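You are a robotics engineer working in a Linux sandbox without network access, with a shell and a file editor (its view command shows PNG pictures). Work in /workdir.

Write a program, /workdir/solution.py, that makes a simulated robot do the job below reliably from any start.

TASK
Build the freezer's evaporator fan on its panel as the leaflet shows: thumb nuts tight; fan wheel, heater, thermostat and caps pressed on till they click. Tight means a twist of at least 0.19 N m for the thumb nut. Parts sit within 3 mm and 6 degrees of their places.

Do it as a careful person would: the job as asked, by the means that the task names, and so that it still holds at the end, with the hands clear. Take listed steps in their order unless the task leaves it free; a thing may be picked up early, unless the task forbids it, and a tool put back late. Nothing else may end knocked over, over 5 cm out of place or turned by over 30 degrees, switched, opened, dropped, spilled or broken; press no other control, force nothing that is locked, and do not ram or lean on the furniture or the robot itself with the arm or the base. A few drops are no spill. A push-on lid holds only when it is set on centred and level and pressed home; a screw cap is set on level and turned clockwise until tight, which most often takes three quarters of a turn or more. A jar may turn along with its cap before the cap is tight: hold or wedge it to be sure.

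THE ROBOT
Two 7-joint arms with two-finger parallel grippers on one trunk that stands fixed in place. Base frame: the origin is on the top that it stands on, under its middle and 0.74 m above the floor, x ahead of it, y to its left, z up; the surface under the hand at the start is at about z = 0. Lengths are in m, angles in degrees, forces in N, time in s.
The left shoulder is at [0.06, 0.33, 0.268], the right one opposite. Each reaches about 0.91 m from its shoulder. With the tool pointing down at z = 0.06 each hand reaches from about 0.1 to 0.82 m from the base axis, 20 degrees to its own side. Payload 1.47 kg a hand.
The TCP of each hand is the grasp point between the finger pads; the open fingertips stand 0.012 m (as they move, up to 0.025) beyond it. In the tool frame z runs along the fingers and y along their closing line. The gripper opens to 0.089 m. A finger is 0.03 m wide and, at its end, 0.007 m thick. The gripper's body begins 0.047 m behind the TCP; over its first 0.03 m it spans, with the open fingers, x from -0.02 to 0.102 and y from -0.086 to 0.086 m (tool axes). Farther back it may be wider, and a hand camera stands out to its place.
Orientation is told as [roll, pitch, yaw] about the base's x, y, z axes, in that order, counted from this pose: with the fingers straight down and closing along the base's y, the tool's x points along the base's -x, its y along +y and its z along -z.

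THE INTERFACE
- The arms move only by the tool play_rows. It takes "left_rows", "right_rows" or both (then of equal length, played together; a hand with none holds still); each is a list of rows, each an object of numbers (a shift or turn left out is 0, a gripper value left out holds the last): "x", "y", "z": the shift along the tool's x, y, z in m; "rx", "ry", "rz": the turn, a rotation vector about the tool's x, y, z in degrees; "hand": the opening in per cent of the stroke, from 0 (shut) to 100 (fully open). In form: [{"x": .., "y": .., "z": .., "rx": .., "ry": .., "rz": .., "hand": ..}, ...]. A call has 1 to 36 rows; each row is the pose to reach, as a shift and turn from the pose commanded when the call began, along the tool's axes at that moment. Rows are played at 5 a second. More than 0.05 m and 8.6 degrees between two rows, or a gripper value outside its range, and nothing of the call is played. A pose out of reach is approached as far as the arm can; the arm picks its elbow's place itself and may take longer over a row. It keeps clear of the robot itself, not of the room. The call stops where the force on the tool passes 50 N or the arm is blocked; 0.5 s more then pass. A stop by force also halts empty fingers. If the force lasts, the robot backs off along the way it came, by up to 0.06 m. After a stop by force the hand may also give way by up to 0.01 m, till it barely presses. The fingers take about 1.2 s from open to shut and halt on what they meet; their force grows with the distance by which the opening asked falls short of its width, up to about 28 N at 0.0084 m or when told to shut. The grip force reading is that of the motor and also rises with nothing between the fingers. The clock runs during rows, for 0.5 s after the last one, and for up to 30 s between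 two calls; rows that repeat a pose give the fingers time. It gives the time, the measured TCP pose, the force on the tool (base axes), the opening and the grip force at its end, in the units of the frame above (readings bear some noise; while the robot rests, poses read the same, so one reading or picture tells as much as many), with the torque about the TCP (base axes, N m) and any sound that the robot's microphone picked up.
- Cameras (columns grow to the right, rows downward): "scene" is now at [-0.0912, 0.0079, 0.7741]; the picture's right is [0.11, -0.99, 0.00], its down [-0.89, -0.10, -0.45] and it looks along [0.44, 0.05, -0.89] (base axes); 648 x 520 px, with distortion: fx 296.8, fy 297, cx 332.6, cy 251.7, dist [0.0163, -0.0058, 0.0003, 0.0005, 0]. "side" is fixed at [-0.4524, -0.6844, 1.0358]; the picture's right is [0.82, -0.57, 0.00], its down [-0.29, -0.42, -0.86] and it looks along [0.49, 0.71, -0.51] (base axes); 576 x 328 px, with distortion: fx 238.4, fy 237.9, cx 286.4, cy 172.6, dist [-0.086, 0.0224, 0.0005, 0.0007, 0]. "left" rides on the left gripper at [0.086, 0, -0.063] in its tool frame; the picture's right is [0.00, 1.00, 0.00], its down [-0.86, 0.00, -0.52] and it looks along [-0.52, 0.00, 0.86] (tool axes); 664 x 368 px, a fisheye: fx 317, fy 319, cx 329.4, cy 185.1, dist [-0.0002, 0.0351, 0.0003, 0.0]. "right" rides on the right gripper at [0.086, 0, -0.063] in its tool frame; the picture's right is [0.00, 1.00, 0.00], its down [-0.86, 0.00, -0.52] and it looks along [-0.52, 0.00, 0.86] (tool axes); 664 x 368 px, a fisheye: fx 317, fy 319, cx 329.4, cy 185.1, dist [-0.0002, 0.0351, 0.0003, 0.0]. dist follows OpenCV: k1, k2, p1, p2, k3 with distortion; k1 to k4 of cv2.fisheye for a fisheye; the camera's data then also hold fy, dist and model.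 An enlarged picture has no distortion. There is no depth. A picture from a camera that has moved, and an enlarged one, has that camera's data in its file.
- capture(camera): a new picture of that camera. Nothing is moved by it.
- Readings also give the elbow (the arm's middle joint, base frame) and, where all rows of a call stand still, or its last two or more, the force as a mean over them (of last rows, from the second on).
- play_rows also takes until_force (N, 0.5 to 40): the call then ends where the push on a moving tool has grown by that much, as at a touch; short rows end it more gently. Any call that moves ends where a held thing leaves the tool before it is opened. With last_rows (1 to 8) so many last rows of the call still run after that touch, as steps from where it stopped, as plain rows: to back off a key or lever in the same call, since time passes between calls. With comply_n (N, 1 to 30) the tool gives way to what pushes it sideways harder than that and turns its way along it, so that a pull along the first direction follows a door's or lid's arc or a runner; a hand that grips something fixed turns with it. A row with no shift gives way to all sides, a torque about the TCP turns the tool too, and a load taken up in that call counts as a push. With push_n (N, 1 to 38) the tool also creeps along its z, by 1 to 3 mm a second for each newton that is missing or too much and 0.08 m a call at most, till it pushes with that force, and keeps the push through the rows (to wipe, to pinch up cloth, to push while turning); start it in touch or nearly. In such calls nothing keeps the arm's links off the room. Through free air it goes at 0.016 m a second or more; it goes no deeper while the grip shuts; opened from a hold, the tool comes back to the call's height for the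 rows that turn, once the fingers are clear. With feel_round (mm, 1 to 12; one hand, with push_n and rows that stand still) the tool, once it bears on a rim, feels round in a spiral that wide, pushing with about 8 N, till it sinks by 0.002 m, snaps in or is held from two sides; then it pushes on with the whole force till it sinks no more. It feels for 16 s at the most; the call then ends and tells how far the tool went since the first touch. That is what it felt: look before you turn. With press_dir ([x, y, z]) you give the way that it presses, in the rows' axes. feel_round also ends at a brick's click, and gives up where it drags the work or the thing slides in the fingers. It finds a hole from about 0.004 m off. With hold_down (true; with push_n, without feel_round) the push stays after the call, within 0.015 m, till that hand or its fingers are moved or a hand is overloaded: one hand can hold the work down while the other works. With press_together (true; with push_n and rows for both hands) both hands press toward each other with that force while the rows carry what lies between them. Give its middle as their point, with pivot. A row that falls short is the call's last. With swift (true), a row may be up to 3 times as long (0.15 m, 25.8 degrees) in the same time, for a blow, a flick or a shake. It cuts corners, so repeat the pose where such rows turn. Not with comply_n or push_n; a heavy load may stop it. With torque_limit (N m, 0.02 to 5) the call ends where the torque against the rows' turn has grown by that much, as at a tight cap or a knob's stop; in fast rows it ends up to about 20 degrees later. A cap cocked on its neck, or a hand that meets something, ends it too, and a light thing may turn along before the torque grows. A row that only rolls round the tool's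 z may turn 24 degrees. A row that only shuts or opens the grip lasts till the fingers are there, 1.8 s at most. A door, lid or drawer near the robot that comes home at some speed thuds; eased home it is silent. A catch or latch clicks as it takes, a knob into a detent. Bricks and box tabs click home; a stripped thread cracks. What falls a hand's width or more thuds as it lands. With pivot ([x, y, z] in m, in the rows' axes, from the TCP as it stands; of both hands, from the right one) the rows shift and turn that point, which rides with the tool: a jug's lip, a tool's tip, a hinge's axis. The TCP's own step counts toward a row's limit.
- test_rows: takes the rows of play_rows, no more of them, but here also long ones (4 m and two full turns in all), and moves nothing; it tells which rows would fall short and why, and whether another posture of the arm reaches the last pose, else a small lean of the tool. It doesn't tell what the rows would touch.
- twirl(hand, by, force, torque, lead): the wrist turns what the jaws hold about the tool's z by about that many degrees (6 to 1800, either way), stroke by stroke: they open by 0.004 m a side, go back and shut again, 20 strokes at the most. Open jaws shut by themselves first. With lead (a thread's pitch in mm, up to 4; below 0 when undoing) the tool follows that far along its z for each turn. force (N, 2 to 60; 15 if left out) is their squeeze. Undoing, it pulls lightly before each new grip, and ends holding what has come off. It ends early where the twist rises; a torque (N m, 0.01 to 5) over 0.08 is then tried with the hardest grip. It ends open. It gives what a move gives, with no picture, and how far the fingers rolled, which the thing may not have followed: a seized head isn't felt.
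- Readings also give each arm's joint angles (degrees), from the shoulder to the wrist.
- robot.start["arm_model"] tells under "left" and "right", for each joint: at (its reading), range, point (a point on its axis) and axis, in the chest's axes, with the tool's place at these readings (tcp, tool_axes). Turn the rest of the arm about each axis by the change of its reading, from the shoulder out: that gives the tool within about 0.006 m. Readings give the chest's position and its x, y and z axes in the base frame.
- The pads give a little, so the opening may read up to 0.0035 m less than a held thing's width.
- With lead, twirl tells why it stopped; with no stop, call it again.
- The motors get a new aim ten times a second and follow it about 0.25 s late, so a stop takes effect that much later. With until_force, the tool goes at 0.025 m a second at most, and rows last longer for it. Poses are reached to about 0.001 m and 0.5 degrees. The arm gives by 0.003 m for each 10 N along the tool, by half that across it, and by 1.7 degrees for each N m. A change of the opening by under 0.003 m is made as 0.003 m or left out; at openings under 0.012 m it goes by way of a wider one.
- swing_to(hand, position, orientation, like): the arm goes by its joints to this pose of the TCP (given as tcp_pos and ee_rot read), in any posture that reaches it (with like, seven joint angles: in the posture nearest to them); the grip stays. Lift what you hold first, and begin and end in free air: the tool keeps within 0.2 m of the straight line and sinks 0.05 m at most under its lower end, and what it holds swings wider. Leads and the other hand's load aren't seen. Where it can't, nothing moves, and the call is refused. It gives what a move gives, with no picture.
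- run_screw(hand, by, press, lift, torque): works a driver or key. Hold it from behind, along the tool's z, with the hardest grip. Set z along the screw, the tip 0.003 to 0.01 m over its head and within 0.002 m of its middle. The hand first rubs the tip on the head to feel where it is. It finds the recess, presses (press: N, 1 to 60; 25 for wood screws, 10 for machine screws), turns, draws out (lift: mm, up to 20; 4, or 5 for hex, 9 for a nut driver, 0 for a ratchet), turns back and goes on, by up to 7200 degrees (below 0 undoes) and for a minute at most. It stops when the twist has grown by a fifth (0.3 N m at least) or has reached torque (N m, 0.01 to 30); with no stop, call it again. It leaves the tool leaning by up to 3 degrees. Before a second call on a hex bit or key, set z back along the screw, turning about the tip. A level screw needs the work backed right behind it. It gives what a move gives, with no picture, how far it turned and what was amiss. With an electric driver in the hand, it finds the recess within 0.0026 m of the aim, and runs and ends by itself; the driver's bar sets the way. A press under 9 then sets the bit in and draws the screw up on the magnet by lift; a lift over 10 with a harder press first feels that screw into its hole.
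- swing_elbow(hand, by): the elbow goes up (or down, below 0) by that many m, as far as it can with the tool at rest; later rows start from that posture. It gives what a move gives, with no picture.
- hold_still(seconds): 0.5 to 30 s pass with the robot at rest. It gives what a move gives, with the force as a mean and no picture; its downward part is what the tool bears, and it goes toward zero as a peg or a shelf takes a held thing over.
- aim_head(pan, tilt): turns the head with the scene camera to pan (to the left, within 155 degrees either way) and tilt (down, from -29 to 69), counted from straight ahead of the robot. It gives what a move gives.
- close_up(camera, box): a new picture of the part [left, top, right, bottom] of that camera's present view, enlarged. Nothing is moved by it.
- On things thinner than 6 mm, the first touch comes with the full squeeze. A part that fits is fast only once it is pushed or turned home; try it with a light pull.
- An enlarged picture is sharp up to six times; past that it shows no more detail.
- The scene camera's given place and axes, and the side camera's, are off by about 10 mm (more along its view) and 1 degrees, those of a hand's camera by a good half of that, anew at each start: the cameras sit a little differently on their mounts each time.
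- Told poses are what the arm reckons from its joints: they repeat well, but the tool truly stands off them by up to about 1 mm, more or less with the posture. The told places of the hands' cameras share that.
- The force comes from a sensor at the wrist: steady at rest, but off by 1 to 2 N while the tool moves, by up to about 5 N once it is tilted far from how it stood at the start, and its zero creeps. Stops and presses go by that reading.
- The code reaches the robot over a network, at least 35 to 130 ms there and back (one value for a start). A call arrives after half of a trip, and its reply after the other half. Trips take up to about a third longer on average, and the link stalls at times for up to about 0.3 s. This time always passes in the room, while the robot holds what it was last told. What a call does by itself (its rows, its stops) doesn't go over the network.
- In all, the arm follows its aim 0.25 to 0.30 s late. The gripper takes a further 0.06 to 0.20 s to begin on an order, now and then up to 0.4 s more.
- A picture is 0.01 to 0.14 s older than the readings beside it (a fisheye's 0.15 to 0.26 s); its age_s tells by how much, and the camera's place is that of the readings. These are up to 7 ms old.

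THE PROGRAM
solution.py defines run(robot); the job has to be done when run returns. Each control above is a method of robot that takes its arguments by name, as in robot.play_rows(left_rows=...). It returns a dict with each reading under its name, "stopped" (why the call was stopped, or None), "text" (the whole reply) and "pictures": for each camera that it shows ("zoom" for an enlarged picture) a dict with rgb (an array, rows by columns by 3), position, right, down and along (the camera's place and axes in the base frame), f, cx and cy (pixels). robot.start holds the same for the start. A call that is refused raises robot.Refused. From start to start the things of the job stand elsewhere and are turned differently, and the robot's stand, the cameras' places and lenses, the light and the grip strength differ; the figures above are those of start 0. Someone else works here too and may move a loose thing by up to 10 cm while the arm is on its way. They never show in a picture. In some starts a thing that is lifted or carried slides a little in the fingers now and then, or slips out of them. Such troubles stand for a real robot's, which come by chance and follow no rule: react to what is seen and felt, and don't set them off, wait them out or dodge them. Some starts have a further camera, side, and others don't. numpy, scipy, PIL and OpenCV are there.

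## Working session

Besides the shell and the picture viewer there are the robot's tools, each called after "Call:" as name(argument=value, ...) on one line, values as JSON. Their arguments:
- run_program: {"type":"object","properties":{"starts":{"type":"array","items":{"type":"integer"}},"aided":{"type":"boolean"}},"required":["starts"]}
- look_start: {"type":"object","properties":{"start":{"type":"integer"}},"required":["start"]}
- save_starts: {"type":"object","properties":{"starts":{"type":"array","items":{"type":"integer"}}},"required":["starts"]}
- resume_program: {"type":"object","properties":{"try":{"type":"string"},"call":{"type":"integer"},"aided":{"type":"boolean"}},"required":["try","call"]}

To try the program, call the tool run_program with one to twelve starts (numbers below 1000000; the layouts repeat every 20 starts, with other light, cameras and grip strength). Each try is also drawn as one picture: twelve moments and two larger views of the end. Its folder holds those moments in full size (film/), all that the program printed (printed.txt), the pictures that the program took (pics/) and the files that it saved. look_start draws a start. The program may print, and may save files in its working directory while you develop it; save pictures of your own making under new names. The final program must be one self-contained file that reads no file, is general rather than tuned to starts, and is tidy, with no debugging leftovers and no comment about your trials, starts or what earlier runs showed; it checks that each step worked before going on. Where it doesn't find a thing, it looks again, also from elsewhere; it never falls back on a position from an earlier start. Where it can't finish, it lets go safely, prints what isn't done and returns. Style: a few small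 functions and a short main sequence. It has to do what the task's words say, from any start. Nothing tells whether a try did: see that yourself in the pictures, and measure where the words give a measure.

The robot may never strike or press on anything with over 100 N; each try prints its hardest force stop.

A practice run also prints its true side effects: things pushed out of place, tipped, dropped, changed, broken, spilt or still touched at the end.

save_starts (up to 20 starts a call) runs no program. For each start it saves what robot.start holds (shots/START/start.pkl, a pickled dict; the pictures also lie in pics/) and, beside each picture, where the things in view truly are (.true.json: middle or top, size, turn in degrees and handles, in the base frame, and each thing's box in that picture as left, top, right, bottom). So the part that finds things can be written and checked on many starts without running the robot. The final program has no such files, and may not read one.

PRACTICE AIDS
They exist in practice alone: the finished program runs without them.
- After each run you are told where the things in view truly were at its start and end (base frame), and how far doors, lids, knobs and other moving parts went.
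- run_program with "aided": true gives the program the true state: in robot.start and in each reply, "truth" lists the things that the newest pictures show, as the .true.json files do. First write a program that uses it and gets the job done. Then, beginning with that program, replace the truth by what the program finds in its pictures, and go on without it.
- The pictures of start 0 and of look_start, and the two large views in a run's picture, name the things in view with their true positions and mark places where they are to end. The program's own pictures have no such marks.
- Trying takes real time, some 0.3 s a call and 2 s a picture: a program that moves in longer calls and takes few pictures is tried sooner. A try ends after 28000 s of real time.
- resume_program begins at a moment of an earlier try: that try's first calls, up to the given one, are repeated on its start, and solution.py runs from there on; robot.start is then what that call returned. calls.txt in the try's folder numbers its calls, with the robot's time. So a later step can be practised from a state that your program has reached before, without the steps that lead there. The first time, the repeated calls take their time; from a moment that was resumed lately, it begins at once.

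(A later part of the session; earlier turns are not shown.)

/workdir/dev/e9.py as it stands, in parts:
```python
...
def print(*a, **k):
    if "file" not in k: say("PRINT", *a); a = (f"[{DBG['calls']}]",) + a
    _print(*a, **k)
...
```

```bash
cd /workdir; cat src/f_work.py
```

```text
# ---------------------------------------------------------------- choosing a way to hold

ROBOT = Shape(bulk=[(60, 330, 62, 0, 350), (60, -330, 62, 0, 350), (-100, 100, -35, 35, 0, 800)])
LEAFLET = Shape(bulk=[(0, 200, -230, 230, -50, 450)])
OPENING, RELEASE = 11, 6   # how much wider than a part the jaws stand to take it, and to let it go


def obstacles(bench, but=None):
    """What a hand must keep off. The leaflet leans back somewhere behind the panel."""
    corners = moved(bench.panel, [(x, y, 0) for x in PLATE[:2] for y in PLATE[2:4]])
    leaflet = pose((max(500, corners[:, 0].max() + 15), corners[:, 1].mean(), 0), (0, 15, 0))
    return bench.solids(but) + [(ROBOT, np.eye(4)), (LEAFLET, leaflet)]


def crowding(T, gap, solids):
    """A cost that grows as the gripper's underside comes close to things."""
    underside = [(x, y, z1) for x0, x1, y0, y1, _, z1 in gripper(gap)
                 for x in np.linspace(x0, x1, int(x1 - x0) // 4 + 2) for y in np.linspace(y0, y1, int(y1 - y0) // 4 + 2)]
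    points = moved(T, underside)
    distances = np.concatenate([shape.distances(moved(inverse(place), points)) for shape, place in solids])
    return 100 * np.exp(-np.maximum(distances, -6) / 2).sum()


def overhead(T):
    return raised(T, CARRY - T[2, 3])


def arrive(hand, goals, gap, solids, dislike=lambda T: 0):
    """Brings the hand over the best of these poses, in a posture in which it can go down to it; returns which."""
    options = []
    for k, goal in enumerate(goals):
        cost = crowding(goal, gap, solids) + dislike(goal) + 2 * (180 - tilt_of(goal))
        for flipped in (False, True):
            joints = [postures(hand.side, T, flipped) for T in (goal, overhead(goal))]
            if all(joints):
                strain = 12 * (joints[0][0][6] / 170) ** 4 + 5 * flipped + 20 * (flipped != hand.flipped)
                options.append((cost + strain, k, flipped))
    for _, k, flipped in sorted(options)[:30]:
        if hand.swing(overhead(goals[k]), flipped) and hand.can_move(goals[k]):
            return k
    raise Setback("the arm can't get there")


def grips(part, leans):
    """Poses of the tool that hold a part, in the part's frame."""
    turns = range(0, 360, 15) if part.round_grip else (part.across, part.across + 180)
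    return [pose(part.tips) @ upright(z=15 * abs(np.sin(np.radians(lean))), yaw=turn) @ pose(turn=(0, lean, 0))
            @ upright(z=finger_length(part.width)) @ DOWN for turn in turns for lean in leans]


# ---------------------------------------------------------------- the part in the hand

def look_at(hand, part, T, margin, aside=0):
    middle = moved(T, (0, 0, part.patch[1] / 2)) + aside * hand.pose[:3, 1]
    return hand.look(middle, 2 * (max(part.size, part.patch[1] / 2) + margin))


def fit_held(hand, bench, margin=8, slides=((0, 0, 0),)):
    """The held part's fit, in the tool frame, begun from where these slides (x, z, turn) would have left it."""
    part, tips = hand.part, upright(z=finger_length(hand.part.width) - 5)
    views = [look_at(hand, part, hand.pose @ hand.held, margin, aside) for aside in ((-50, 50) if part.size > 80 else (0,))]
    starts = [hand.pose @ tips @ pose((x, 0, z), (0, turn, 0)) @ inverse(tips) @ hand.held for x, z, turn in slides]
    found = fit_part(views, part, starts, (2, 0.7, 2, 0.5, 2), 1.5, bench.solids(), hand.pose @ tips)
    return found._replace(pose=inverse(hand.pose) @ found.pose)


def gauge_held(hand, bench):
    """Squeezed rubber looks smaller, so farther off. Its height, known while it still stands, tells by how much."""
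    found = fit_held(hand, bench)
    middle = np.array([0, 0, hand.part.patch[1] / 2])
    sight = moved(found.pose, middle) - hand.mount[:3, 3]
    hand.bias = pose(sight * (moved(hand.held, middle) - moved(found.pose, middle))[2] / sight[2] * bool(hand.part.squeeze))
    hand.held, hand.gauged = hand.bias @ found.pose, found
    return found.share > 0.4


def grip_hard(hand, bench):
    """Squeezes a lightly held part, which changes its looks but not its place."""
    measure_held(hand, bench)
    hand.open(0)
    hand.gauged = fit_held(hand, bench)
    hand.bias = hand.held @ inverse(hand.gauged.pose)


def measure_held(hand, bench):
    """Measures how the part sits between the fingers, unless too much of it is hidden."""
    found = fit_held(hand, bench)
    if found.count < 0.4 * hand.gauged.count:
        return
    if found.share < 0.8 * hand.gauged.share:
        slides = [(x, z, turn) for x in range(-6, 7, 3) for z in range(-9, 10, 3) for turn in (-10, 0, 10)]
        wider = fit_held(hand, bench, 18, slides)
        found = wider if wider.share > found.share + 0.08 else found
    recognised = found.share > 0.55 * hand.gauged.share
    if recognised:
        hand.held = hand.bias @ found.pose
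    if not recognised or tilt_of(hand.held) < 155:
        hand.open(0)
        raise Setback("the part has shifted too far in the fingers")


def take(hand, bench, thing):
    """Picks a loose part up."""
    part, gap = thing.part, thing.part.width + OPENING
    options = grips(part, (0, -12) if hand.reach(thing.pose) < 150 and part is not NUT else (0,))
    grip = options[arrive(hand, [thing.pose @ option for option in options], gap, obstacles(bench, thing))]
    planned = crowding(thing.pose @ grip, gap, obstacles(bench, thing))
    survey(hand, bench)
    if thing not in bench.loose or crowding(thing.pose @ grip, gap, obstacles(bench, thing)) > 2 * planned + 20:
        raise Setback("things no longer lie as they did")
    hand.open(gap)
    hand.move(raised(thing.pose @ grip, 40))
    found = fit_loose(look_at(hand, part, thing.pose, 15), part, thing.pose, bench.solids(but=thing))
    bench.loose.remove(thing)
    if found is None or hand.move(found @ grip, 5, until_force=6):
        raise Setback("the fingers did not get to the part")
    hand.open(part.squeeze)
    hand.part, hand.held, hand.clicked = part, inverse(hand.pose) @ found, False
    if abs(hand.gap - part.width) > 4 or not gauge_held(hand, bench):
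        let_go(hand, part)
        raise Setback("the fingers missed the part")
    hand.origin = found if found[2, 3] < 15 else hand.origin
    if "force" in (hand.lift(20, 4, until_force=9) or ""):
        let_go(hand, part)
        raise Setback("the part is held fast")
    withdraw(hand)


def withdraw(hand):
    for _ in range(3):
        if hand.aim[2, 3] < CARRY - 5:
            hand.move(overhead(hand.aim))


def let_go(hand, part):
    hand.part = None
    hand.open(part.width + RELEASE)
    hand.lift(25, 10)


def put_back(hand, bench):
    """Sets the held part down where it was taken."""
    part = hand.part
    places = [hand.origin @ upright(yaw=turn) for turn in range(0, 360, part.period or 15)]
    place = places[arrive(hand, [T @ inverse(hand.held) for T in places], part.width + RELEASE, obstacles(bench))]
    hand.move(raised(place, 25) @ inverse(hand.held))
    measure_held(hand, bench)
    hand.move(raised(place, -1) @ inverse(hand.held), 2, until_force=4)
    let_go(hand, part)
    bench.loose.append(Thing(part, place))
    withdraw(hand)


# ---------------------------------------------------------------- putting it on

NUDGES = [(0, 0), (0, 0)] + [(r * np.cos(a), r * np.sin(a)) for r in (0.9, 1.7) for a in np.radians((0, 180, 60, 240, 120, 300))]


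def measure_panel(hand, bench, rough=0):
    view, held = hand.look(), [(hand.part.shape, hand.pose @ hand.held)] if hand.part else []
    found = fit_panel(view, bench, bench.panel, rough, held)
    if found is None:
        found = search_panel(view, bench, bench.panel[:2, 3], 130, held)
    if found is None:
        raise Setback("the panel is not where it was")
    bench.panel = found


def height(hand, bench):
    """The held part's height in the panel's frame."""
    return (inverse(bench.panel) @ hand.pose @ hand.held)[2, 3]


def over_seat(hand, bench, seat, z):
    """The tool's pose that has the held part at this height over a seat."""
    return bench.panel @ raised(seat, z - seat[2, 3]) @ inverse(hand.held)


def hidden_share(part, T, eye, solids):
    """How much of a part's outline can't be seen from eye."""
    points = part.shape.edges(moved(inverse(T), eye), part.size / 6)[0]
    points = moved(T, points[~part.shape.hides(points, moved(inverse(T), eye), -0.2)])
    return np.any([shape.hides(moved(inverse(place), points), moved(inverse(place), eye), 1.5) for shape, place in solids], axis=0).mean()


def arrive_over_seat(hand, bench, step):
    """Brings the hand over a seat, turned so that it has room and sight; returns the seat, turned as the part would be."""
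    def blindness(goal):
        T = raised(goal, max(step.entry, step.shaft) - step.seat[2, 3] + 2)
        facing_away = 1 + unit(moved(bench.panel, (20, 0, 0)) - goal[:3, 3]) @ goal[:3, 0]
        return 4 * facing_away + 80 * hidden_share(step.part, T @ hand.held, (T @ hand.mount)[:3, 3], bench.solids())

    seats = [step.seat @ upright(yaw=turn) for turn in range(0, 360, step.part.period or 10)]
    goals = [over_seat(hand, bench, seat, seat[2, 3]) for seat in seats]
    return seats[arrive(hand, goals, step.part.width + RELEASE, obstacles(bench), blindness)]


def line_up(hand, bench, step, seat):
    """Brings the held part just over its seat."""
    top = max(step.entry, step.shaft)
    for rough, z, pace, guard in ((1.5, top + 28, 40, {}), (0, top + 5, 8, {"until_force": 6})):
        measure_held(hand, bench)
        measure_panel(hand, bench, rough)
        if hand.move(over_seat(hand, bench, seat, z), pace, **guard):
            raise Setback("something is in the way")
    if step.shaft:
        hand.move(over_seat(hand, bench, seat, step.entry + 4), 3, until_force=5)
    if step.hold == "ring":
        grip_hard(hand, bench)


def push_home(hand):
    """Pushes harder and harder till the part clicks."""
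    for force in (12, 20, 28, 36):
        if not hand.clicked:
            hand.lift(-6 - 0.4 * force, 0.8, until_force=force)
    return hand.clicked


def wriggle(hand, bench, low):
    """Turns a nut to and fro under a light push till it has sunk over the stud's tip."""
    for turn in (-25, 25, -25, 25):
        if height(hand, bench) > low:
            hand.move(hand.pose @ hand.held @ upright(yaw=turn) @ inverse(hand.held), push_n=8)
    return height(hand, bench) < low


def slide_on(hand, bench, step, seat):
    """Lowers the held part onto its seat, trying round about it where the part is blocked."""
    low = seat[2, 3]
    for nudge in NUDGES:
        measure_held(hand, bench)
        measure_panel(hand, bench)
        aim = upright(*nudge) @ seat
        for z, pace in ((step.entry + 1.5, 1), (max(step.entry - 4, low - 1), 0.8), (low + 3, 2.5), (low - 1.5, 0.8)):
            if z < height(hand, bench) and hand.move(over_seat(hand, bench, aim, z), pace, until_force=6):
                break
        if step.hold == "click" and push_home(hand):
            return
        if step.hold == "thread" and wriggle(hand, bench, low + 7):
            return
        if step.part.squeeze and step.hold != "ring":
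            measure_held(hand, bench)
        if step.hold in ("nothing", "ring") and height(hand, bench) < low + 2:
            return
        hand.move(over_seat(hand, bench, aim, step.entry + 4), 4)
    raise Setback("the part does not go on")


def put_on(hand, bench, step):
    """Puts the held part on and lets it go; returns its seat."""
    seat = arrive_over_seat(hand, bench, step)
    line_up(hand, bench, step, seat)
    slide_on(hand, bench, step, seat)
    let_go(hand, step.part)
    return seat


# ---------------------------------------------------------------- seeing that it sits right

def measure_seated(hand, bench, step, seat):
    """The part's pose against its seat, or None if it isn't seen there."""
    measure_panel(hand, bench)
    T, part = bench.panel @ seat, step.part
    view = look_at(hand, part, raised(T, 3), 14)
    found = fit_part([view], part, [raised(T, z) for z in (0, 3, 6)], (1, 1, 2, 2, 2), 1.5, bench.solids())
    if found.share < 0.7:
        leans = [(0, 0), (12, 0), (-12, 0), (0, 12), (0, -12)][:5 if part.size < 20 else 1]
        starts = [raised(T, z) @ pose(turn=(*lean, 0)) for z in np.arange(0, step.entry - seat[2, 3] + 4, 3) for lean in leans]
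        wider = fit_part([view], part, starts, (2, 2, 2, 4, 4), 2.5, bench.solids())
        found = wider if wider.share > found.share + 0.08 else found
    if found.share > 0.5 and found.count > 70:
        return inverse(T) @ found.pose


def sits_right(off, leeway=1.0):
    return off is not None and np.hypot(*off[:2, 3]) < 2.5 and off[2, 3] < 2.2 * leeway and tilt_of(off) < 4 * leeway


def fingertips_at(hand, bench, seat, z, gap):
    """The tool's pose, turned as it is now, with the fingertips this far over a seat."""
    turn = yaw_of(inverse(bench.panel @ seat) @ hand.pose @ DOWN)
    return bench.panel @ seat @ upright(z=z + finger_length(gap), yaw=turn) @ DOWN


def tighten(hand, bench, step, seat):
    """Runs a nut down its stud till it has stood the twist twice in a row; returns its pose against its seat."""
    tight = 0
    for _ in range(12):
        off = measure_seated(hand, bench, step, seat)
        if off is None or np.hypot(*off[:2, 3]) > 3 or tight >= 2 and sits_right(off):
            return off
        hand.move(fingertips_at(hand, bench, seat, off[2, 3] + NUT.tips[2], NUT.width), 3, until_force=6)
        stopped = hand.work("twirl", hand=hand.name, by=720, force=15, torque=0.28, lead=1.5)
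        tight = tight + 1 if "torque" in (stopped or "") else 0
    raise Trouble("a thumb nut does not get tight")


def press_down(hand, bench, step, seat, off):
    """Presses a part home with the fingertips."""
    top = step.part.patch[1]
    hand.open(8)
    hand.move(fingertips_at(hand, bench, seat, top + 6 + (6 if off is None else off[2, 3]), 8), 4, until_force=6)
    hand.move(fingertips_at(hand, bench, seat, top - 5, 8), 1.5, until_force=14)
    if step.hold == "click":
        push_home(hand)
    hand.move(fingertips_at(hand, bench, seat, top + 18, 8), 6)
    hand.open(step.part.width + RELEASE)


def finish(hand, bench, step, seat):
    """Sees that a part which was let go is fast and sits right."""
    off = (tighten if step.hold == "thread" else measure_seated)(hand, bench, step, seat)
    if step.part.squeeze and not sits_right(off, 0.6) or step.hold == "click" and off is not None and not hand.clicked:
        press_down(hand, bench, step, seat, off)
        off = measure_seated(hand, bench, step, seat)
    if off is None:
        raise Setback("the part is not on its seat")
    if not sits_right(off) or step.hold == "click" and not hand.clicked:
        bench.loose.append(Thing(step.part, bench.panel @ seat @ off, tries=-10))
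        raise Setback("the part sits askew")
    withdraw(hand)
    bench.done.append(step)


def visit(hand, bench, step):
    """Brings the empty hand where it would be after it had put a part on; returns the seat."""
    hand.held = inverse(grips(step.part, (0,))[0])
    hand.open(step.part.width + OPENING)
    seat = arrive_over_seat(hand, bench, step)
    measure_panel(hand, bench, 1.5)
    hand.move(over_seat(hand, bench, seat, max(step.entry, step.shaft) + 25))
    hand.move(over_seat(hand, bench, seat, seat[2, 3] + 25), 5, until_force=5)
    return seat
```

```bash
cd /workdir; cat dev/debug.py dev/e9.py dev/mk.sh dev/res.py dev/lg.sh dev/lib.py dev/mont.py; ls runs/028_start2 | head -30; cat runs/028_start2/printed.txt | head -30
```

```text
# ================================================================ development hooks
import re, pickle, base64, zlib, os
np.set_printoptions(precision=2, suppress=True, linewidth=220)
DBG = {"n": 0, "calls": 0, "pics": True, "last": None, "items": [], "t": 0}
_LOG = open("log.txt", "w", buffering=1)
def say(*a): print(f"[{DBG['calls']} {DBG['t']:.0f}s]", *a, file=_LOG)
def _name(shape):
    for k, v in globals().items():
        if v is shape or (isinstance(v, Part) and v.shape is shape): return k
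    return "?"
def _flush():
    v = DBG["last"]
    if v is None or not DBG["pics"]: return
    im = np.ascontiguousarray(v.rgb[..., ::-1].astype(np.uint8)); raw = im.copy()
    for shape, T, others, share in DBG["items"]:
        P, px, n = v.edges(shape, T, 5 * apart(v.camera, T) / v.lens[0, 0], others)
        if not len(P): continue
        off, st = v.nearest_edges(px, n, 2.5)
        for p, o, t in zip(px, off, st):
            cv2.circle(im, tuple(np.round(p * 16).astype(int)), 14, ((0, 255, 0) if share > .45 else (255, 200, 0)) if t > 0 and abs(o) < 1.3 else (0, 0, 255), -1, cv2.LINE_AA, 4)
    cv2.putText(im, v.tag, (5, 18), 0, .6, (0, 255, 255), 2)
    cv2.imwrite(f"v{v.tag}.jpg", im, [1, 88])
    pickle.dump(dict(png=cv2.imencode(".jpg", raw, [1, 97])[1], lens=v.lens, camera=v.camera, tool=v.tool, gap=v.gap, state=v.state), open(f"v{v.tag}.pkl", "wb"))
    DBG["last"], DBG["items"] = None, []
_look, _fit = Hand.look, fit
def look(self, *a, **k):
    _flush(); v = _look(self, *a, **k); DBG["n"] += 1
    v.tag, v.tool, v.gap, v.state = f"{DBG['calls']:04d}", self.pose, self.gap, dump_state(); DBG["last"] = v; return v
Hand.look = look
def fit(views, shape, start, slack, reach=3.0, others=(), frame=None):
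    f = _fit(views, shape, start, slack, reach, others, frame)
    if views[-1] is DBG["last"]:
        DBG["items"] = [i for i in DBG["items"] if not (apart(i[1], f.pose) < 12 and (i[0] is shape or i[0] is PANEL))] + [(shape, f.pose, list(others), f.share)]
    if DBG.get("fits", True) and shape is PANEL_DETAILS:
        sd = np.sqrt(np.diag(np.linalg.inv(f.information)))
        (_name(shape) in ("PANEL_DETAILS",) or apart(views[-1].camera, start) < 215) and say("   fit", _name(shape), f"{f.share:.2f}/{f.count}", as_vector(f.pose), "d", np.r_[f.pose[:3, 3] - start[:3, 3], as_vector(f.pose @ inverse(start))[3:]])
    return f
_fit_part = fit_part
def fit_part(views, part, starts, *a, **k):
    f = DBG['lastfit'] = _fit_part(views, part, starts, *a, **k); start = starts[len(starts) // 2 if len(starts) > 20 else 0]
    if views[-1] is DBG["last"]: DBG["items"] = [i for i in DBG["items"] if not (apart(i[1], f.pose) < 15 and i[0] is part.shape)] + [(part.shape, f.pose, list(a[2]), f.share)]
    if DBG.get("fits", True) and apart(views[-1].camera, start) < 215:
        say("   fit", part.name, f"{f.share:.2f}/{f.count}", as_vector(f.pose), "d", np.r_[f.pose[:3, 3] - start[:3, 3], as_vector(f.pose @ inverse(start))[3:]])
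    return f
def _pack(v):
    if isinstance(v, Fit): return ("FIT", list(v))
    if isinstance(v, Part): return ("PART", _name(v.shape))
    if isinstance(v, Thing): return ("THING", _pack(vars(v)))
    if isinstance(v, Step): return ("STEP", [i for i, s in enumerate(STEPS) if s is v][0])
    if isinstance(v, list): return [_pack(x) for x in v]
    if isinstance(v, dict): return {k: _pack(x) for k, x in v.items() if k not in ("robot", "reply", "other")}
    return v
def _unpack(v):
    if isinstance(v, tuple) and len(v) == 2 and isinstance(v[0], str):
        return Fit(*v[1]) if v[0] == "FIT" else globals()[v[1]] if v[0] == "PART" else STEPS[v[1]] if v[0] == "STEP" else Thing(**_unpack(v[1]))
    if isinstance(v, list): return [_unpack(x) for x in v]
    if isinstance(v, dict): return {k: _unpack(x) for k, x in v.items()}
    return v
def dump_state():
    if "bench" not in DBG: return None
    return dict(bench=_pack(vars(DBG["bench"])), hands=[_pack(vars(h)) for h in DBG["hands"]], calls=DBG["calls"], done=len(DBG["bench"].done))
def load_state(s, b, hs):
    vars(b).update(_unpack(s["bench"]))
    for h, d in zip(hs, s["hands"]): vars(h).update(_unpack(d))
    DBG["calls"] = s["calls"]
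def keep(name): pickle.dump(dump_state(), open(f"s_{name}.pkl", "wb"))
STATE = None
_hinit, _binit = Hand.__init__, Bench.__init__
def hinit(self, *a):
    _hinit(self, *a); DBG.setdefault("hands", []).append(self)
def binit(self, *a):
    _binit(self, *a); DBG["bench"] = self
Hand.__init__, Bench.__init__ = hinit, binit
class Spy:
    def __init__(s, r): s.r, s.start, s.Refused = r, r.start, r.Refused
    def __getattr__(s, k):
        f = getattr(s.r, k)
        def g(**a):
            DBG["calls"] += 1
            try: r = f(**a)
            except s.r.Refused as e:
                say("REFUSED", k, {x: y for x, y in a.items() if "rows" not in x and x != "like"}, str(e)[:200]); raise
            DBG["t"] = r.get("time", DBG["t"])
            h = a.get("hand") or ("left" if "left_rows" in a else "right")
            extra = [l.split("; the commanded")[0].replace("the force on the tool changed by as much as was asked", "TOUCH") for l in r["text"].split("\n") if not re.match(r"(time|left_|right_|chest|head|left joints|right joints)", l)]
            if k == "test_rows":
                if "short" in r["text"]: say("test", r["text"][:200])
            elif k not in ("close_up", "capture") and (DBG.get("moves", True) or extra):
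                say(k, h, {x: y for x, y in a.items() if "rows" not in x and x not in ("like", "hand", "position", "orientation")} or "", np.array(r[h + "_tcp_pos"]) * 1000, r[h + "_ee_rot"], "F", r[h + "_contact_force"], "gap", round(r[h + "_finger_gap"] * 1000, 1),
                    np.round(r[h + "_joint angles"]).astype(int) if k == "swing_to" else "", *extra)
            return r
        return g

_run, _ready, _step, _seated, _print, _loose, _slide = run, get_ready, do_step, measure_seated, print, fit_loose, slide_on
def print(*a, **k):
    if "file" not in k: say("PRINT", *a); a = (f"[{DBG['calls']}]",) + a
    _print(*a, **k)
def get_ready(hands, bench):
    if STATE: return load_state(STATE, bench, hands)
    DBG["fits"] = False; _ready(hands, bench); DBG["fits"] = True
    say("mounts", [as_vector(h.mount @ inverse(MOUNT)) for h in hands], as_vector(bench.panel), [p.name for p in bench.missing()])
def do_step(hands, bench, step):
    k = [i for i, s in enumerate(STEPS) if s is step][0]
    if k < len(bench.done) or k >= LAST: return
    say("=====", k, step.part.name); keep(k); _step(hands, bench, step)
def measure_seated(hand, bench, step, seat, *a):
    off = _seated(hand, bench, step, seat, *a)
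    if off is None: return say("SEATED", step.part.name, "none")
    c = (inverse(bench.panel @ seat) @ hand.pose)[:3, :3]
    say("SEATED", step.part.name, as_vector(off), "tool", c.T @ off[:3, 3]); return off
def slide_on(hand, bench, step, seat):
    try: _slide(hand, bench, step, seat)
    finally: hand.part and say("HEIGHT", step.part.name, round(height(hand, bench) - seat[2, 3], 2))
def fit_loose(view, part, start, others, slack=3.0, least=0.55):
    T = _loose(view, part, start, others, slack, least)
    if T is not None and least > 0.6:
        f = DBG["lastfit"]; r, h = part.patch; a = np.arange(12) * np.pi / 6
        say("NEW", part.name, f"{f.share:.2f}/{f.count}", np.round(T[:3, 3], 1), view.colour(moved(T, np.c_[r * np.cos(a), r * np.sin(a), 0 * a + h])).round(), np.median(view.rgb).round())
    return T
_hard = grip_hard
def grip_hard(hand, bench):
    _hard(hand, bench); say("HARD", as_vector(hand.bias), "d", (hand.held - hand.gauged.pose)[:3, 3])
LAST = 20
def run(robot):
    try: _run(Spy(robot))
    except Exception as e:
        import traceback; say("CRASH", traceback.format_exc()); _print("CRASH", repr(e)[:150])
    finally: _flush(); say("END", f"cpu {time.process_time():.0f}")
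cd /workdir; cat src/[a-z]_*.py dev/debug.py "$@" > solution.py
import sys,pickle,base64,zlib,subprocess
f,*exp=sys.argv[1:]
s=pickle.load(open(f,'rb')); s=s.get('state',s)
subprocess.run(['sh','dev/mk.sh',*exp])
open('solution.py','a').write('\nSTATE = pickle.loads(zlib.decompress(base64.b64decode(%r)))\n'%base64.b64encode(zlib.compress(pickle.dumps(s))))
print('call',s['calls'],'done',s['done'])
#!/bin/sh
# lg.sh run from to : compact log between call numbers
awk -v a=$2 -v b=$3 '{n=substr($1,2)+0; if(n>=a&&n<=b) print}' /workdir/runs/$1/log.txt | sed 's/  */ /g; s/play_rows //; s/ [0-9]*s\]/]/; s/\[ /[/g; s/{.until_force.: \([0-9]*\)}/uf\1/; s/stopped in row \([0-9]*\) ([a-z]* hand):/r\1/; s/PANEL_DETAILS/P/; s/left //; s/right //' | cut -c1-${4:-150}
import glob,pickle,os
for _f in sorted(glob.glob('/workdir/src/[a-z]_*.py')): exec(compile(open(_f).read(),_f,'exec'))
np.set_printoptions(precision=2,suppress=True,linewidth=200)
def told(p):
    T=np.eye(4); T[:3,:3]=Rotation.from_matrix(np.c_[p['right'],p['down'],p['along']]).as_matrix(); T[:3,3]=np.array(p['position'])*1000; return T
def toolpose(st,h):
    T=np.eye(4); T[:3,:3]=Rotation.from_euler('xyz',st[h+'_ee_rot'],degrees=True).as_matrix()@np.diag([-1.,1,-1]); T[:3,3]=np.array(st[h+'_tcp_pos'])*1000; return T
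def draw(view,items,up=2,step=1.5,img=None):
    im=cv2.resize(view.rgb[...,::-1].astype(np.uint8),None,fx=up,fy=up,interpolation=cv2.INTER_CUBIC) if img is None else img
    for k,(s,T) in enumerate(items):
        P,px,n=view.edges(s,T,step,[it for j,it in enumerate(items) if j!=k])
        if not len(P): continue
        off,st=view.nearest_edges(px,n,2.5)
        for p,o,t in zip(px,off,st):
            cv2.circle(im,tuple(np.round(((p+.5)*up-.5)*16).astype(int)),12,(0,255,0) if t>0 and abs(o)<1.3 else (0,0,255),-1,cv2.LINE_AA,4)
    return im
def mont(out,ims,cols):
    ims=list(ims)
    while len(ims)%cols: ims.append(np.zeros_like(ims[0]))
    cv2.imwrite(out,np.vstack([np.hstack(ims[r:r+cols]) for r in range(0,len(ims),cols)]))
def refine(model,th,free,V,Ts,slack,reaches=(3,2,1.5,1,.7,.5,.4,.4),others=lambda i:(),shared=False,stepmm=1.5,thprior=3.):
    """joint fit of model numbers and poses"""
    th=dict(th); Ts=[T.copy() for T in Ts]; T0=[T.copy() for T in Ts]; nf=len(free); nv=1 if shared else len(V)
    for reach in reaches:
        H=np.zeros((nf+6*nv,)*2); g=np.zeros(nf+6*nv); S=model(th); Sd=[model({**th,k:th[k]+1e-4}) for k in free]; hits=[]
        for i,(v,T) in enumerate(zip(V,Ts)):
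            eye=moved(inverse(T),v.camera[:3,3]); P,Dn=S.edges(eye,stepmm)
            ok=~S.hides(P,eye,-.2); ok[ok]=v.shows(moved(T,P[ok]),others(i))
            X=moved(T,P[ok]); px,dep=v.project(X); al=unit(v.project(X+.1*Dn[ok]@T[:3,:3].T)[0]-px); n=np.c_[-al[:,1],al[:,0]]
            span=max(2.5,reach*v.lens[0,0]/np.median(dep)); off,st=v.nearest_edges(px,n,span)
            pull=np.array([((v.project(X+.01*a)[0]-px)*n).sum(1)/.01 for a in np.eye(3)]).T
            J=np.zeros((len(X),nf+6*nv)); o=nf+(0 if shared else 6*i)
            J[:,o:o+6]=np.c_[pull,np.radians(np.cross(X-T[:3,3],pull))]
            for k,s in enumerate(Sd):
                P2=s.edges(eye,stepmm)[0]
                if len(P2)==len(P): J[:,k]=(((P2-P)[ok]@T[:3,:3].T)*pull).sum(1)/1e-4
            w=np.minimum(st/8,1)/(1+(off/(.35*span))**2)/(.6*span)**2
            H+=J.T@(J*w[:,None]); g+=J.T@(w*off); hits.append(((st>0)&(abs(off)<1.3)).mean())
        H[:nf,:nf]+=np.eye(nf)/thprior**2
        for i in range(nv):
            o=nf+6*i; pr=np.diag(1/np.square(np.array(slack,float))); H[o:o+6,o:o+6]+=pr
            g[o:o+6]-=pr@np.r_[Ts[i][:3,3]-T0[i][:3,3],as_vector(Ts[i]@inverse(T0[i]))[3:]]
        d=np.linalg.solve(H,g)
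        for k,key in enumerate(free): th[key]+=d[k]
        for i in range(len(V)):
            o=nf+(0 if shared else 6*i); F=pose(Ts[i][:3,3]); Ts[i]=F@pose(d[o:o+3],d[o+3:o+6])@inverse(F)@Ts[i]
    sd=np.sqrt(np.diag(np.linalg.inv(H)))
    print(', '.join(f'{k}={th[k]:.2f}({s:.2f})' for k,s in zip(free,sd))); print('hits',np.round(hits,2))
    return th,Ts
_dbg=open('/workdir/dev/debug.py').read(); exec(_dbg[_dbg.index('def _unpack'):_dbg.index('def dump_state')])
def load(f):
    d=pickle.load(open(f,'rb')); L=d['lens']; st=d['state']
    b=Bench(); vars(b).update(_unpack(st['bench'])); hs=[_unpack(h) for h in st['hands']]
    h=min(hs,key=lambda h:apart(h['aim'],d['tool']))
    gap=max(d['gap'],h['part'].width) if h['part'] else d['gap']
    v=View(dict(rgb=cv2.imdecode(d['png'],1)[...,::-1],f=L[0,0],cx=L[0,2],cy=L[1,2]),d['camera'],[(Shape(bulk=gripper(gap)[:10]),d['tool'])])
    v.tool,v.bench,v.hand,v.file,v.gap=d['tool'],b,h,f,d['gap']
    v.held=[(h['part'].shape,d['tool']@h['held'])] if h['part'] else []
    return v
def logged(runs,pat):
    import re
    out=[]
    for r in runs:
        for l in open(f'/workdir/runs/{r}/log.txt'):
            m=re.match(r'\[(\d+) \d+s\]\s+fit (%s) ([\d.]+)/(\d+) \[(.*?)\]'%pat,l)
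            if m and os.path.exists(f'/workdir/runs/{r}/v{int(m[1]):04d}.pkl'):
                x=np.array(m[5].split(),float); out.append((f'/workdir/runs/{r}/v{int(m[1]):04d}.pkl',pose(x[:3],x[3:]),float(m[3])))
    return out
import sys,cv2,numpy as np
out,cols,*fs=sys.argv[1:]; cols=int(cols)
ims=[cv2.imread(f) for f in fs]
H=max(i.shape[0] for i in ims); W=max(i.shape[1] for i in ims)
ims=[cv2.copyMakeBorder(i,0,H-i.shape[0],0,W-i.shape[1],0) for i in ims]
while len(ims)%cols: ims.append(np.zeros_like(ims[0]))
cv2.imwrite(out,np.vstack([np.hstack(ims[r:r+cols]) for r in range(0,len(ims),cols)]))
calls.txt
film
film.png
log.txt
pics
printed.txt
s_0.pkl
s_1.pkl
s_2.pkl
s_3.pkl
s_4.pkl
s_5.pkl
s_6.pkl
s_7.pkl
s_8.pkl
s_9.pkl
solution.py
v0003.jpg
v0003.pkl
v0005.jpg
v0005.pkl
v0007.jpg
v0007.pkl
v0009.jpg
v0009.pkl
v0011.jpg
v0011.pkl
v0013.jpg
v0013.pkl
v0016.jpg
[394] thermostat: the part has shifted too far in the fingers
[435] thermostat: the part has shifted too far in the fingers
[476] thermostat: the part has shifted too far in the fingers
[517] thermostat: the part has shifted too far in the fingers
[558] thermostat: the part has shifted too far in the fingers
[599] thermostat: the part has shifted too far in the fingers
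[640] thermostat: the part has shifted too far in the fingers
[681] thermostat: the part has shifted too far in the fingers
[695] Stopped: the thermostat could not be put on. Not put on: thermostat, heater, grommet, grommet, grommet, grommet, guard, cap, cap, cap, cap
```

```bash
cd /workdir; dev/lg.sh 028_start2 360 436 170
```

```text
[360] fit P 0.76/577 [285.54 37.64 0.13 -0.02 -0.06 -170.2 ] d [0.26 0.4 0.4 0.02 -0.09 -0. ]
[361] fit fan wheel 0.81/432 [286.33 38.89 93.06 -0.44 0.2 10.08] d [0.77 1.18 -0.08 -0.41 0.16 0.29]
[361] SEATED fan wheel [0.96 1.03 -0.07 -0.37 0.23 0.29] tool [1.35 -0.42 0.11]
[362] [287.9 39.8 245.3] [-0.5, 1.1, -140.4] F [-0.7, -0.5, 0.6] gap 29.3 
[362] ===== 9 thermostat
[363] swing_to [412.9 -330.6 437.1] [0.0, 49.9, 179.9] F [-0.6, -0.2, 0.6] gap 29.3 [0 -60 0 150 0 40 0]
[364] swing_to [433.2 -319.8 529.4] [-73.9, 37.0, 115.5] F [-0.7, -0.1, 0.5] gap 29.3 [0 -60 0 150 49 20 1]
[365] swing_to [433.5 -330.7 537.2] [-93.1, -9.4, 107.4] F [-0.5, 0.1, 0.5] gap 29.3 [-1 -60 0 150 100 18 -1]
[366] swing_to [431.5 -348.3 511.1] [-104.0, -53.7, 107.0] F [-0.3, 0.1, 0.8] gap 29.3 [-2 -60 1 150 144 11 3]
[367] swing_to [350.6 -395.2 359.8] [-36.3, -54.6, 31.0] F [-0.3, 0.0, 0.5] gap 29.3 [2 -60 0 150 157 -30 3]
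[368] swing_to [239.2 -350.4 245. ] [0.2, 0.0, 44.8] F [-0.7, -0.4, 0.2] gap 29.3 [42 -35 -29 141 163 -71 -22]
[371] [239.3 -350.4 245. ] [0.2, 0.0, 44.8] F [-0.5, -0.3, 0.4] gap 34.3 
[372] [241.9 -348.8 78.2] [0.0, -0.1, 45.2] F [-0.7, -0.5, 0.7] gap 34.3 
[373] fit thermostat 0.98/326 [241.92 -348.56 5.25 0.04 -0.09 -0. ] d [0.16 -0.08 1.7 0.04 -0.08 -0. ]
[374] uf6 [242.1 -348.8 39.5] [0.0, -0.1, 45.2] F [-0.4, -0.5, 0.6] gap 34.3 
[375] [242.1 -348.8 39.5] [0.0, -0.1, 45.1] F [-0.8, -0.5, 0.8] gap 22.4 
[376] fit thermostat 0.87/320 [242.08 -348.7 5.26 0.23 -0.2 -0. ] d [0.16 -0.14 0.01 0.19 -0.11 0. ]
[377] uf9 [241.9 -348.6 59.7] [0.0, -0.1, 45.2] F [-0.8, -0.6, 0.3] gap 22.4 
[378] [241.3 -348.9 244.4] [0.0, -0.1, 45.1] F [-0.4, -0.5, 0.5] gap 22.4 
[379] swing_to [350.9 -394.4 359.7] [-36.4, -54.4, 30.8] F [-0.4, -0.3, 0.5] gap 22.4 [2 -60 0 150 157 -30 4]
[380] swing_to [431.4 -348.1 511.1] [-104.0, -54.0, 107.1] F [-0.3, 0.0, 0.4] gap 22.4 [0 -60 0 150 145 10 0]
[381] swing_to [433.2 -330.3 537.1] [-92.9, -9.8, 107.0] F [-0.7, -0.6, 0.2] gap 22.4 [-1 -60 1 150 100 17 0]
[382] swing_to [432.9 -320.4 528.4] [-74.2, 37.4, 115.3] F [-0.4, -0.5, 0.4] gap 22.4 [1 -60 0 150 50 19 0]
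[383] swing_to [413.1 -329.9 436.7] [0.2, 50.0, -179.8] F [-0.8, -0.2, 0.5] gap 22.4 [0 -60 0 150 0 40 0]
[384] swing_to [122.1 -21.2 245.1] [-0.1, 0.4, -15.0] F [-0.6, -0.6, 0.2] gap 22.4 [78 -31 1 143 1 69 -87]
[386] fit thermostat 0.76/319 [121.98 -21.22 210.86 -0.06 0.13 -60.1 ] d [0.11 -0.1 -0. 0.03 -0.07 -0. ]
[387] fit P 0.82/375 [285.27 36.57 -0.24 -0.16 -0.12 -169.95] d [-0.2 -0.18 -0.03 -0.08 0.09 -0.05]
[388] [122.4 -23.6 82.9] [-0.1, 0.5, -14.7] F [-0.5, -0.3, 0.3] gap 22.4 
[389] fit thermostat 0.85/320 [122.19 -23.59 48.66 0.01 0.42 -59.8 ] d [-0.03 0.02 0. 0.17 0.11 -0. ]
[390] fit P 0.58/146 [285.94 35.68 -0.39 -0.27 -0.25 -170.19] d [0.67 -0.89 -0.15 -0.1 0.07 -0.24]
[391] uf6 [122.5 -23.2 60.7] [-0.5, 0.3, -15.2] F [-0.5, -0.4, 0.3] gap 22.4 
[392] fit thermostat 0.11/320 [122.06 -23.43 26.64 -0.3 0.39 -60.3 ] d [-0.28 0.02 0.18 0.17 0.21 -0. ]
[393] fit thermostat 0.14/177 [122.26 -23.07 21.04 2.38 -9.76 -60.1 ] d [-0.08 0.38 -5.42 -2.49 -9.45 0.08]
[394] [122.5 -23.2 60.8] [-0.6, 0.3, -15.2] F [-0.3, -0.5, 0.2] gap 22.4 
[394] HEIGHT thermostat 13.29
[394] PRINT thermostat: the part has shifted too far in the fingers
[395] [123.2 -23.1 245.1] [-0.6, 0.4, -15.2] F [-0.1, -0.7, 0.3] gap 22.4 
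[396] swing_to [413.1 -330.2 437. ] [-0.3, 49.8, 179.7] F [-0.5, 0.0, 0.4] gap 22.4 [0 -60 0 150 0 40 0]
[397] swing_to [432.9 -320.2 528.9] [-74.1, 37.1, 115.5] F [0.3, 0.2, 0.3] gap 22.4 [1 -60 0 150 49 20 0]
[398] swing_to [433.3 -330.8 537.7] [-92.8, -9.6, 107.2] F [-0.4, -0.1, 0.5] gap 22.4 [0 -60 0 150 99 17 1]
[399] swing_to [431.2 -348.3 511.1] [-104.0, -53.7, 106.9] F [-0.1, 0.0, 0.6] gap 22.4 [-2 -60 2 150 144 11 3]
[400] swing_to [350.8 -394.9 359.6] [-36.0, -54.3, 30.7] F [-0.3, -0.6, 0.7] gap 22.4 [2 -60 0 150 157 -31 4]
[401] swing_to [242. -349.1 245. ] [0.0, 0.3, -15.0] F [-0.5, -0.4, 0.3] gap 22.4 [46 -35 -32 141 162 -71 41]
[403] [241.4 -348.6 64.5] [-0.1, 0.0, -14.9] F [-0.3, -0.6, 0.3] gap 22.4 
[404] fit thermostat 0.83/317 [241.76 -348.67 30.05 0.3 -0.29 -60. ] d [0.29 -0. -0.21 0.03 -0.24 0. ]
[405] uf4 [241.8 -348.9 39.6] [-0.1, 0.0, -14.9] F [-0.3, -0.4, 0.7] gap 22.4 r14 TOUCH
[406] [241.8 -348.9 39.5] [-0.2, 0.0, -14.9] F [-0.3, -0.5, 0.3] gap 29.3 
[407] [241.6 -349.1 64.9] [-0.1, 0.0, -15.0] F [-0.2, -0.6, 0.6] gap 29.3 
[408] [241. -348.6 244.7] [-0.1, 0.0, -14.9] F [-0.5, -0.4, 0.6] gap 29.3 
[409] swing_to [242.1 -348.9 245.6] [-0.1, -0.2, 45.0] F [-0.4, -0.6, 0.2] gap 29.3 [43 -35 -30 141 162 -71 -21]
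[412] [242. -348.8 245.4] [-0.1, -0.2, 45.0] F [-0.3, -0.6, 0.5] gap 34.3 
[413] [241.6 -348.3 79.4] [-0.1, -0.1, 45.0] F [-0.3, -0.8, 0.4] gap 34.3 
[414] fit thermostat 0.96/324 [241.56 -348.59 5.17 0.16 -0.09 -60. ] d [-0.52 -0.1 0.31 0.05 -0.06 0. ]
[415] uf6 [242. -348.7 39.7] [-0.1, -0.2, 45.0] F [-0.4, -0.4, 0.6] gap 34.3 
[416] [242. -348.7 39.7] [-0.1, -0.2, 45.0] F [-0.4, -0.5, 0.7] gap 22.4 
[417] fit thermostat 0.85/320 [241.87 -348.81 5.19 0.29 -0.13 -60. ] d [0.31 -0.22 0.02 0.09 -0.1 0. ]
[418] uf9 [241.9 -348.3 59.3] [-0.1, -0.2, 45.0] F [-0.5, -0.6, 0.1] gap 22.4 
[419] [241.7 -348.1 245. ] [-0.1, -0.2, 45.0] F [-0.4, -0.6, 0.2] gap 22.4 
[420] swing_to [350.4 -394.9 359.1] [-35.9, -54.4, 30.4] F [-0.4, -0.2, 0.4] gap 22.4 [2 -60 0 150 157 -31 4]
[421] swing_to [430.9 -348.2 511.3] [-104.1, -53.8, 107.2] F [-0.1, -0.1, 0.2] gap 22.4 [0 -60 0 150 145 10 0]
[422] swing_to [433.7 -330.9 536.9] [-93.1, -9.6, 107.4] F [-0.3, -0.2, 0.4] gap 22.4 [-1 -60 0 150 101 18 -1]
[423] swing_to [433.2 -319.8 528.1] [-74.2, 37.1, 115.3] F [-0.1, 0.0, 0.5] gap 22.4 [0 -60 0 150 50 20 0]
[424] swing_to [412.5 -330.4 436.9] [0.3, 49.8, -179.7] F [-0.3, -0.3, 0.4] gap 22.4 [0 -60 0 150 0 40 0]
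[425] swing_to [122.9 -23. 244.5] [-0.2, 0.1, -15.2] F [-0.4, -0.8, 0.4] gap 22.4 [78 -32 0 143 0 69 -87]
[427] fit thermostat 0.79/321 [122.55 -22.99 210.19 -0.08 -0.22 -120.2 ] d [-0.01 -0.04 0.19 -0.04 -0.07 0. ]
[428] fit P 0.81/378 [285.46 36.38 -0.57 -0.2 -0.11 -170.01] d [-0.19 -0.17 -0.04 -0.08 0.09 -0.04]
[429] [122.6 -23.4 83.1] [-0.2, 0.2, -14.9] F [-0.3, -0.4, 0.3] gap 22.4 
[430] fit thermostat 0.83/321 [122.15 -23.37 48.76 -0.32 0.23 -119.9 ] d [-0.04 0.01 -0.03 0.2 0.27 -0. ]
[431] fit P 0.59/145 [285.96 35.58 -0.3 -0.33 -0.23 -170.29] d [0.5 -0.8 0.27 -0.09 0.08 -0.28]
[432] uf6 [122.8 -22.9 61.1] [-0.2, 0.2, -15.4] F [-0.6, -0.3, 0.6] gap 22.4 
[433] fit thermostat 0.11/322 [122.44 -22.69 26.65 0.21 -0.38 -120.4 ] d [0.09 0.17 -0.11 -0.22 -0.64 0. ]
[434] fit thermostat 0.16/167 [127.97 -24.77 21.25 8.08 -8.34 -120.03] d [5.62 -1.91 -5.51 -2.7 -9.55 0.04]
[435] [122.8 -22.8 61. ] [-0.2, 0.2, -15.4] F [-0.4, -0.6, 0.3] gap 22.4 
[435] HEIGHT thermostat 13.18
[435] PRINT thermostat: the part has shifted too far in the fingers
[436] [123.4 -23. 245. ] [-0.3, 0.2, -15.4] F [-0.6, -0.6, 0.1] gap 22.4 
```

```bash
cd /workdir; r=runs/028_start2; python3 dev/mont.py viz/a.jpg 2 $r/v0389.jpg $r/v0390.jpg $r/v0392.jpg $r/v0393.jpg
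```

```text
(no output)
```

View /workdir/viz/a.jpg

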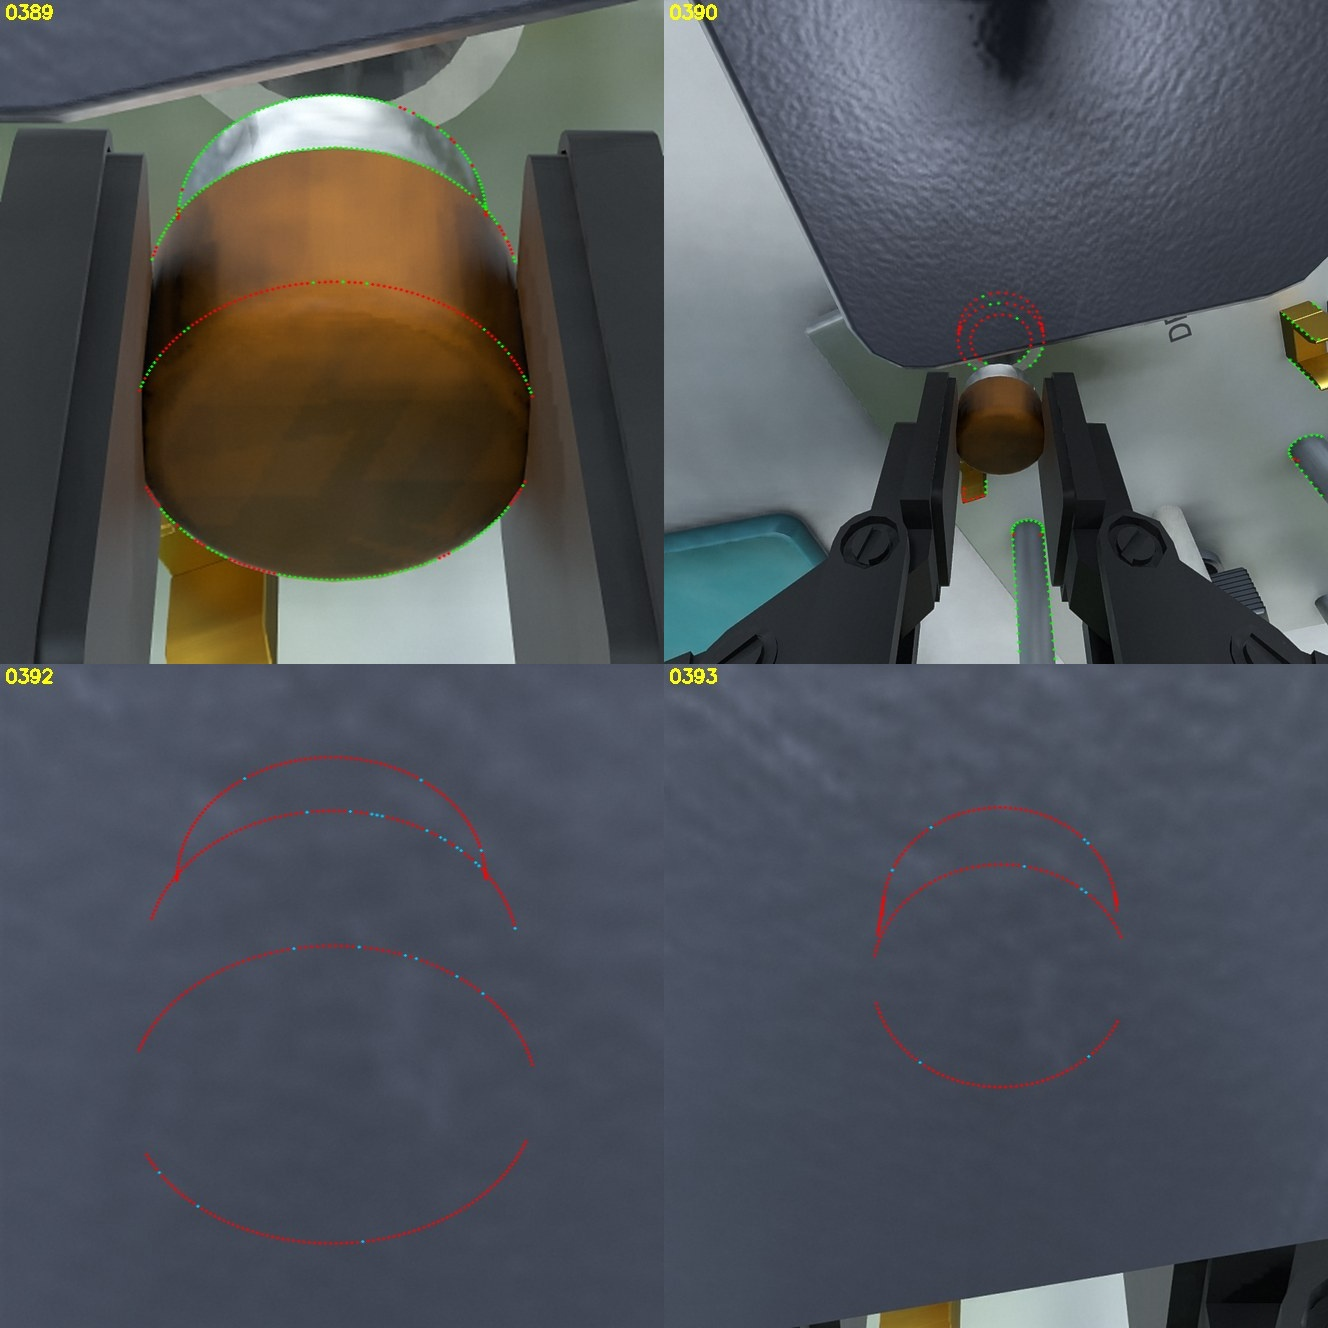

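```bash
cd /workdir; ls shots/2/pics shots | head -40; ls runs/028_start2/film; python3 - <<'E'
import cv2,glob
ims=[]
for s in (0,2,4,5):
    for f in glob.glob(f'shots/{s}/pics/*side.png')[:1]:
        ims.append(cv2.resize(cv2.imread(f),None,fx=1.6,fy=1.6,interpolation=cv2.INTER_CUBIC)); print(f, ims[-1].shape)
E
```

```text
shots:
0
1
10
11
12
13
14
15
16
17
18
19
2
3
4
5
6
7
8
9

shots/2/pics:
000_left.json
000_left.png
000_left.true.json
000_right.json
000_right.png
000_right.true.json
000_scene.json
000_scene.png
000_scene.true.json
000_side.json
000_side.png
000_side.true.json
00_0s.png
01_67s.png
02_107s.png
03_155s.png
04_195s.png
05_269s.png
06_334s.png
07_553s.png
08_736s.png
09_1026s.png
10_1197s.png
11_1390s.png
shots/0/pics/000_side.png (525, 922, 3)
shots/2/pics/000_side.png (525, 922, 3)
shots/4/pics/000_side.png (525, 922, 3)
shots/5/pics/000_side.png (525, 922, 3)
```

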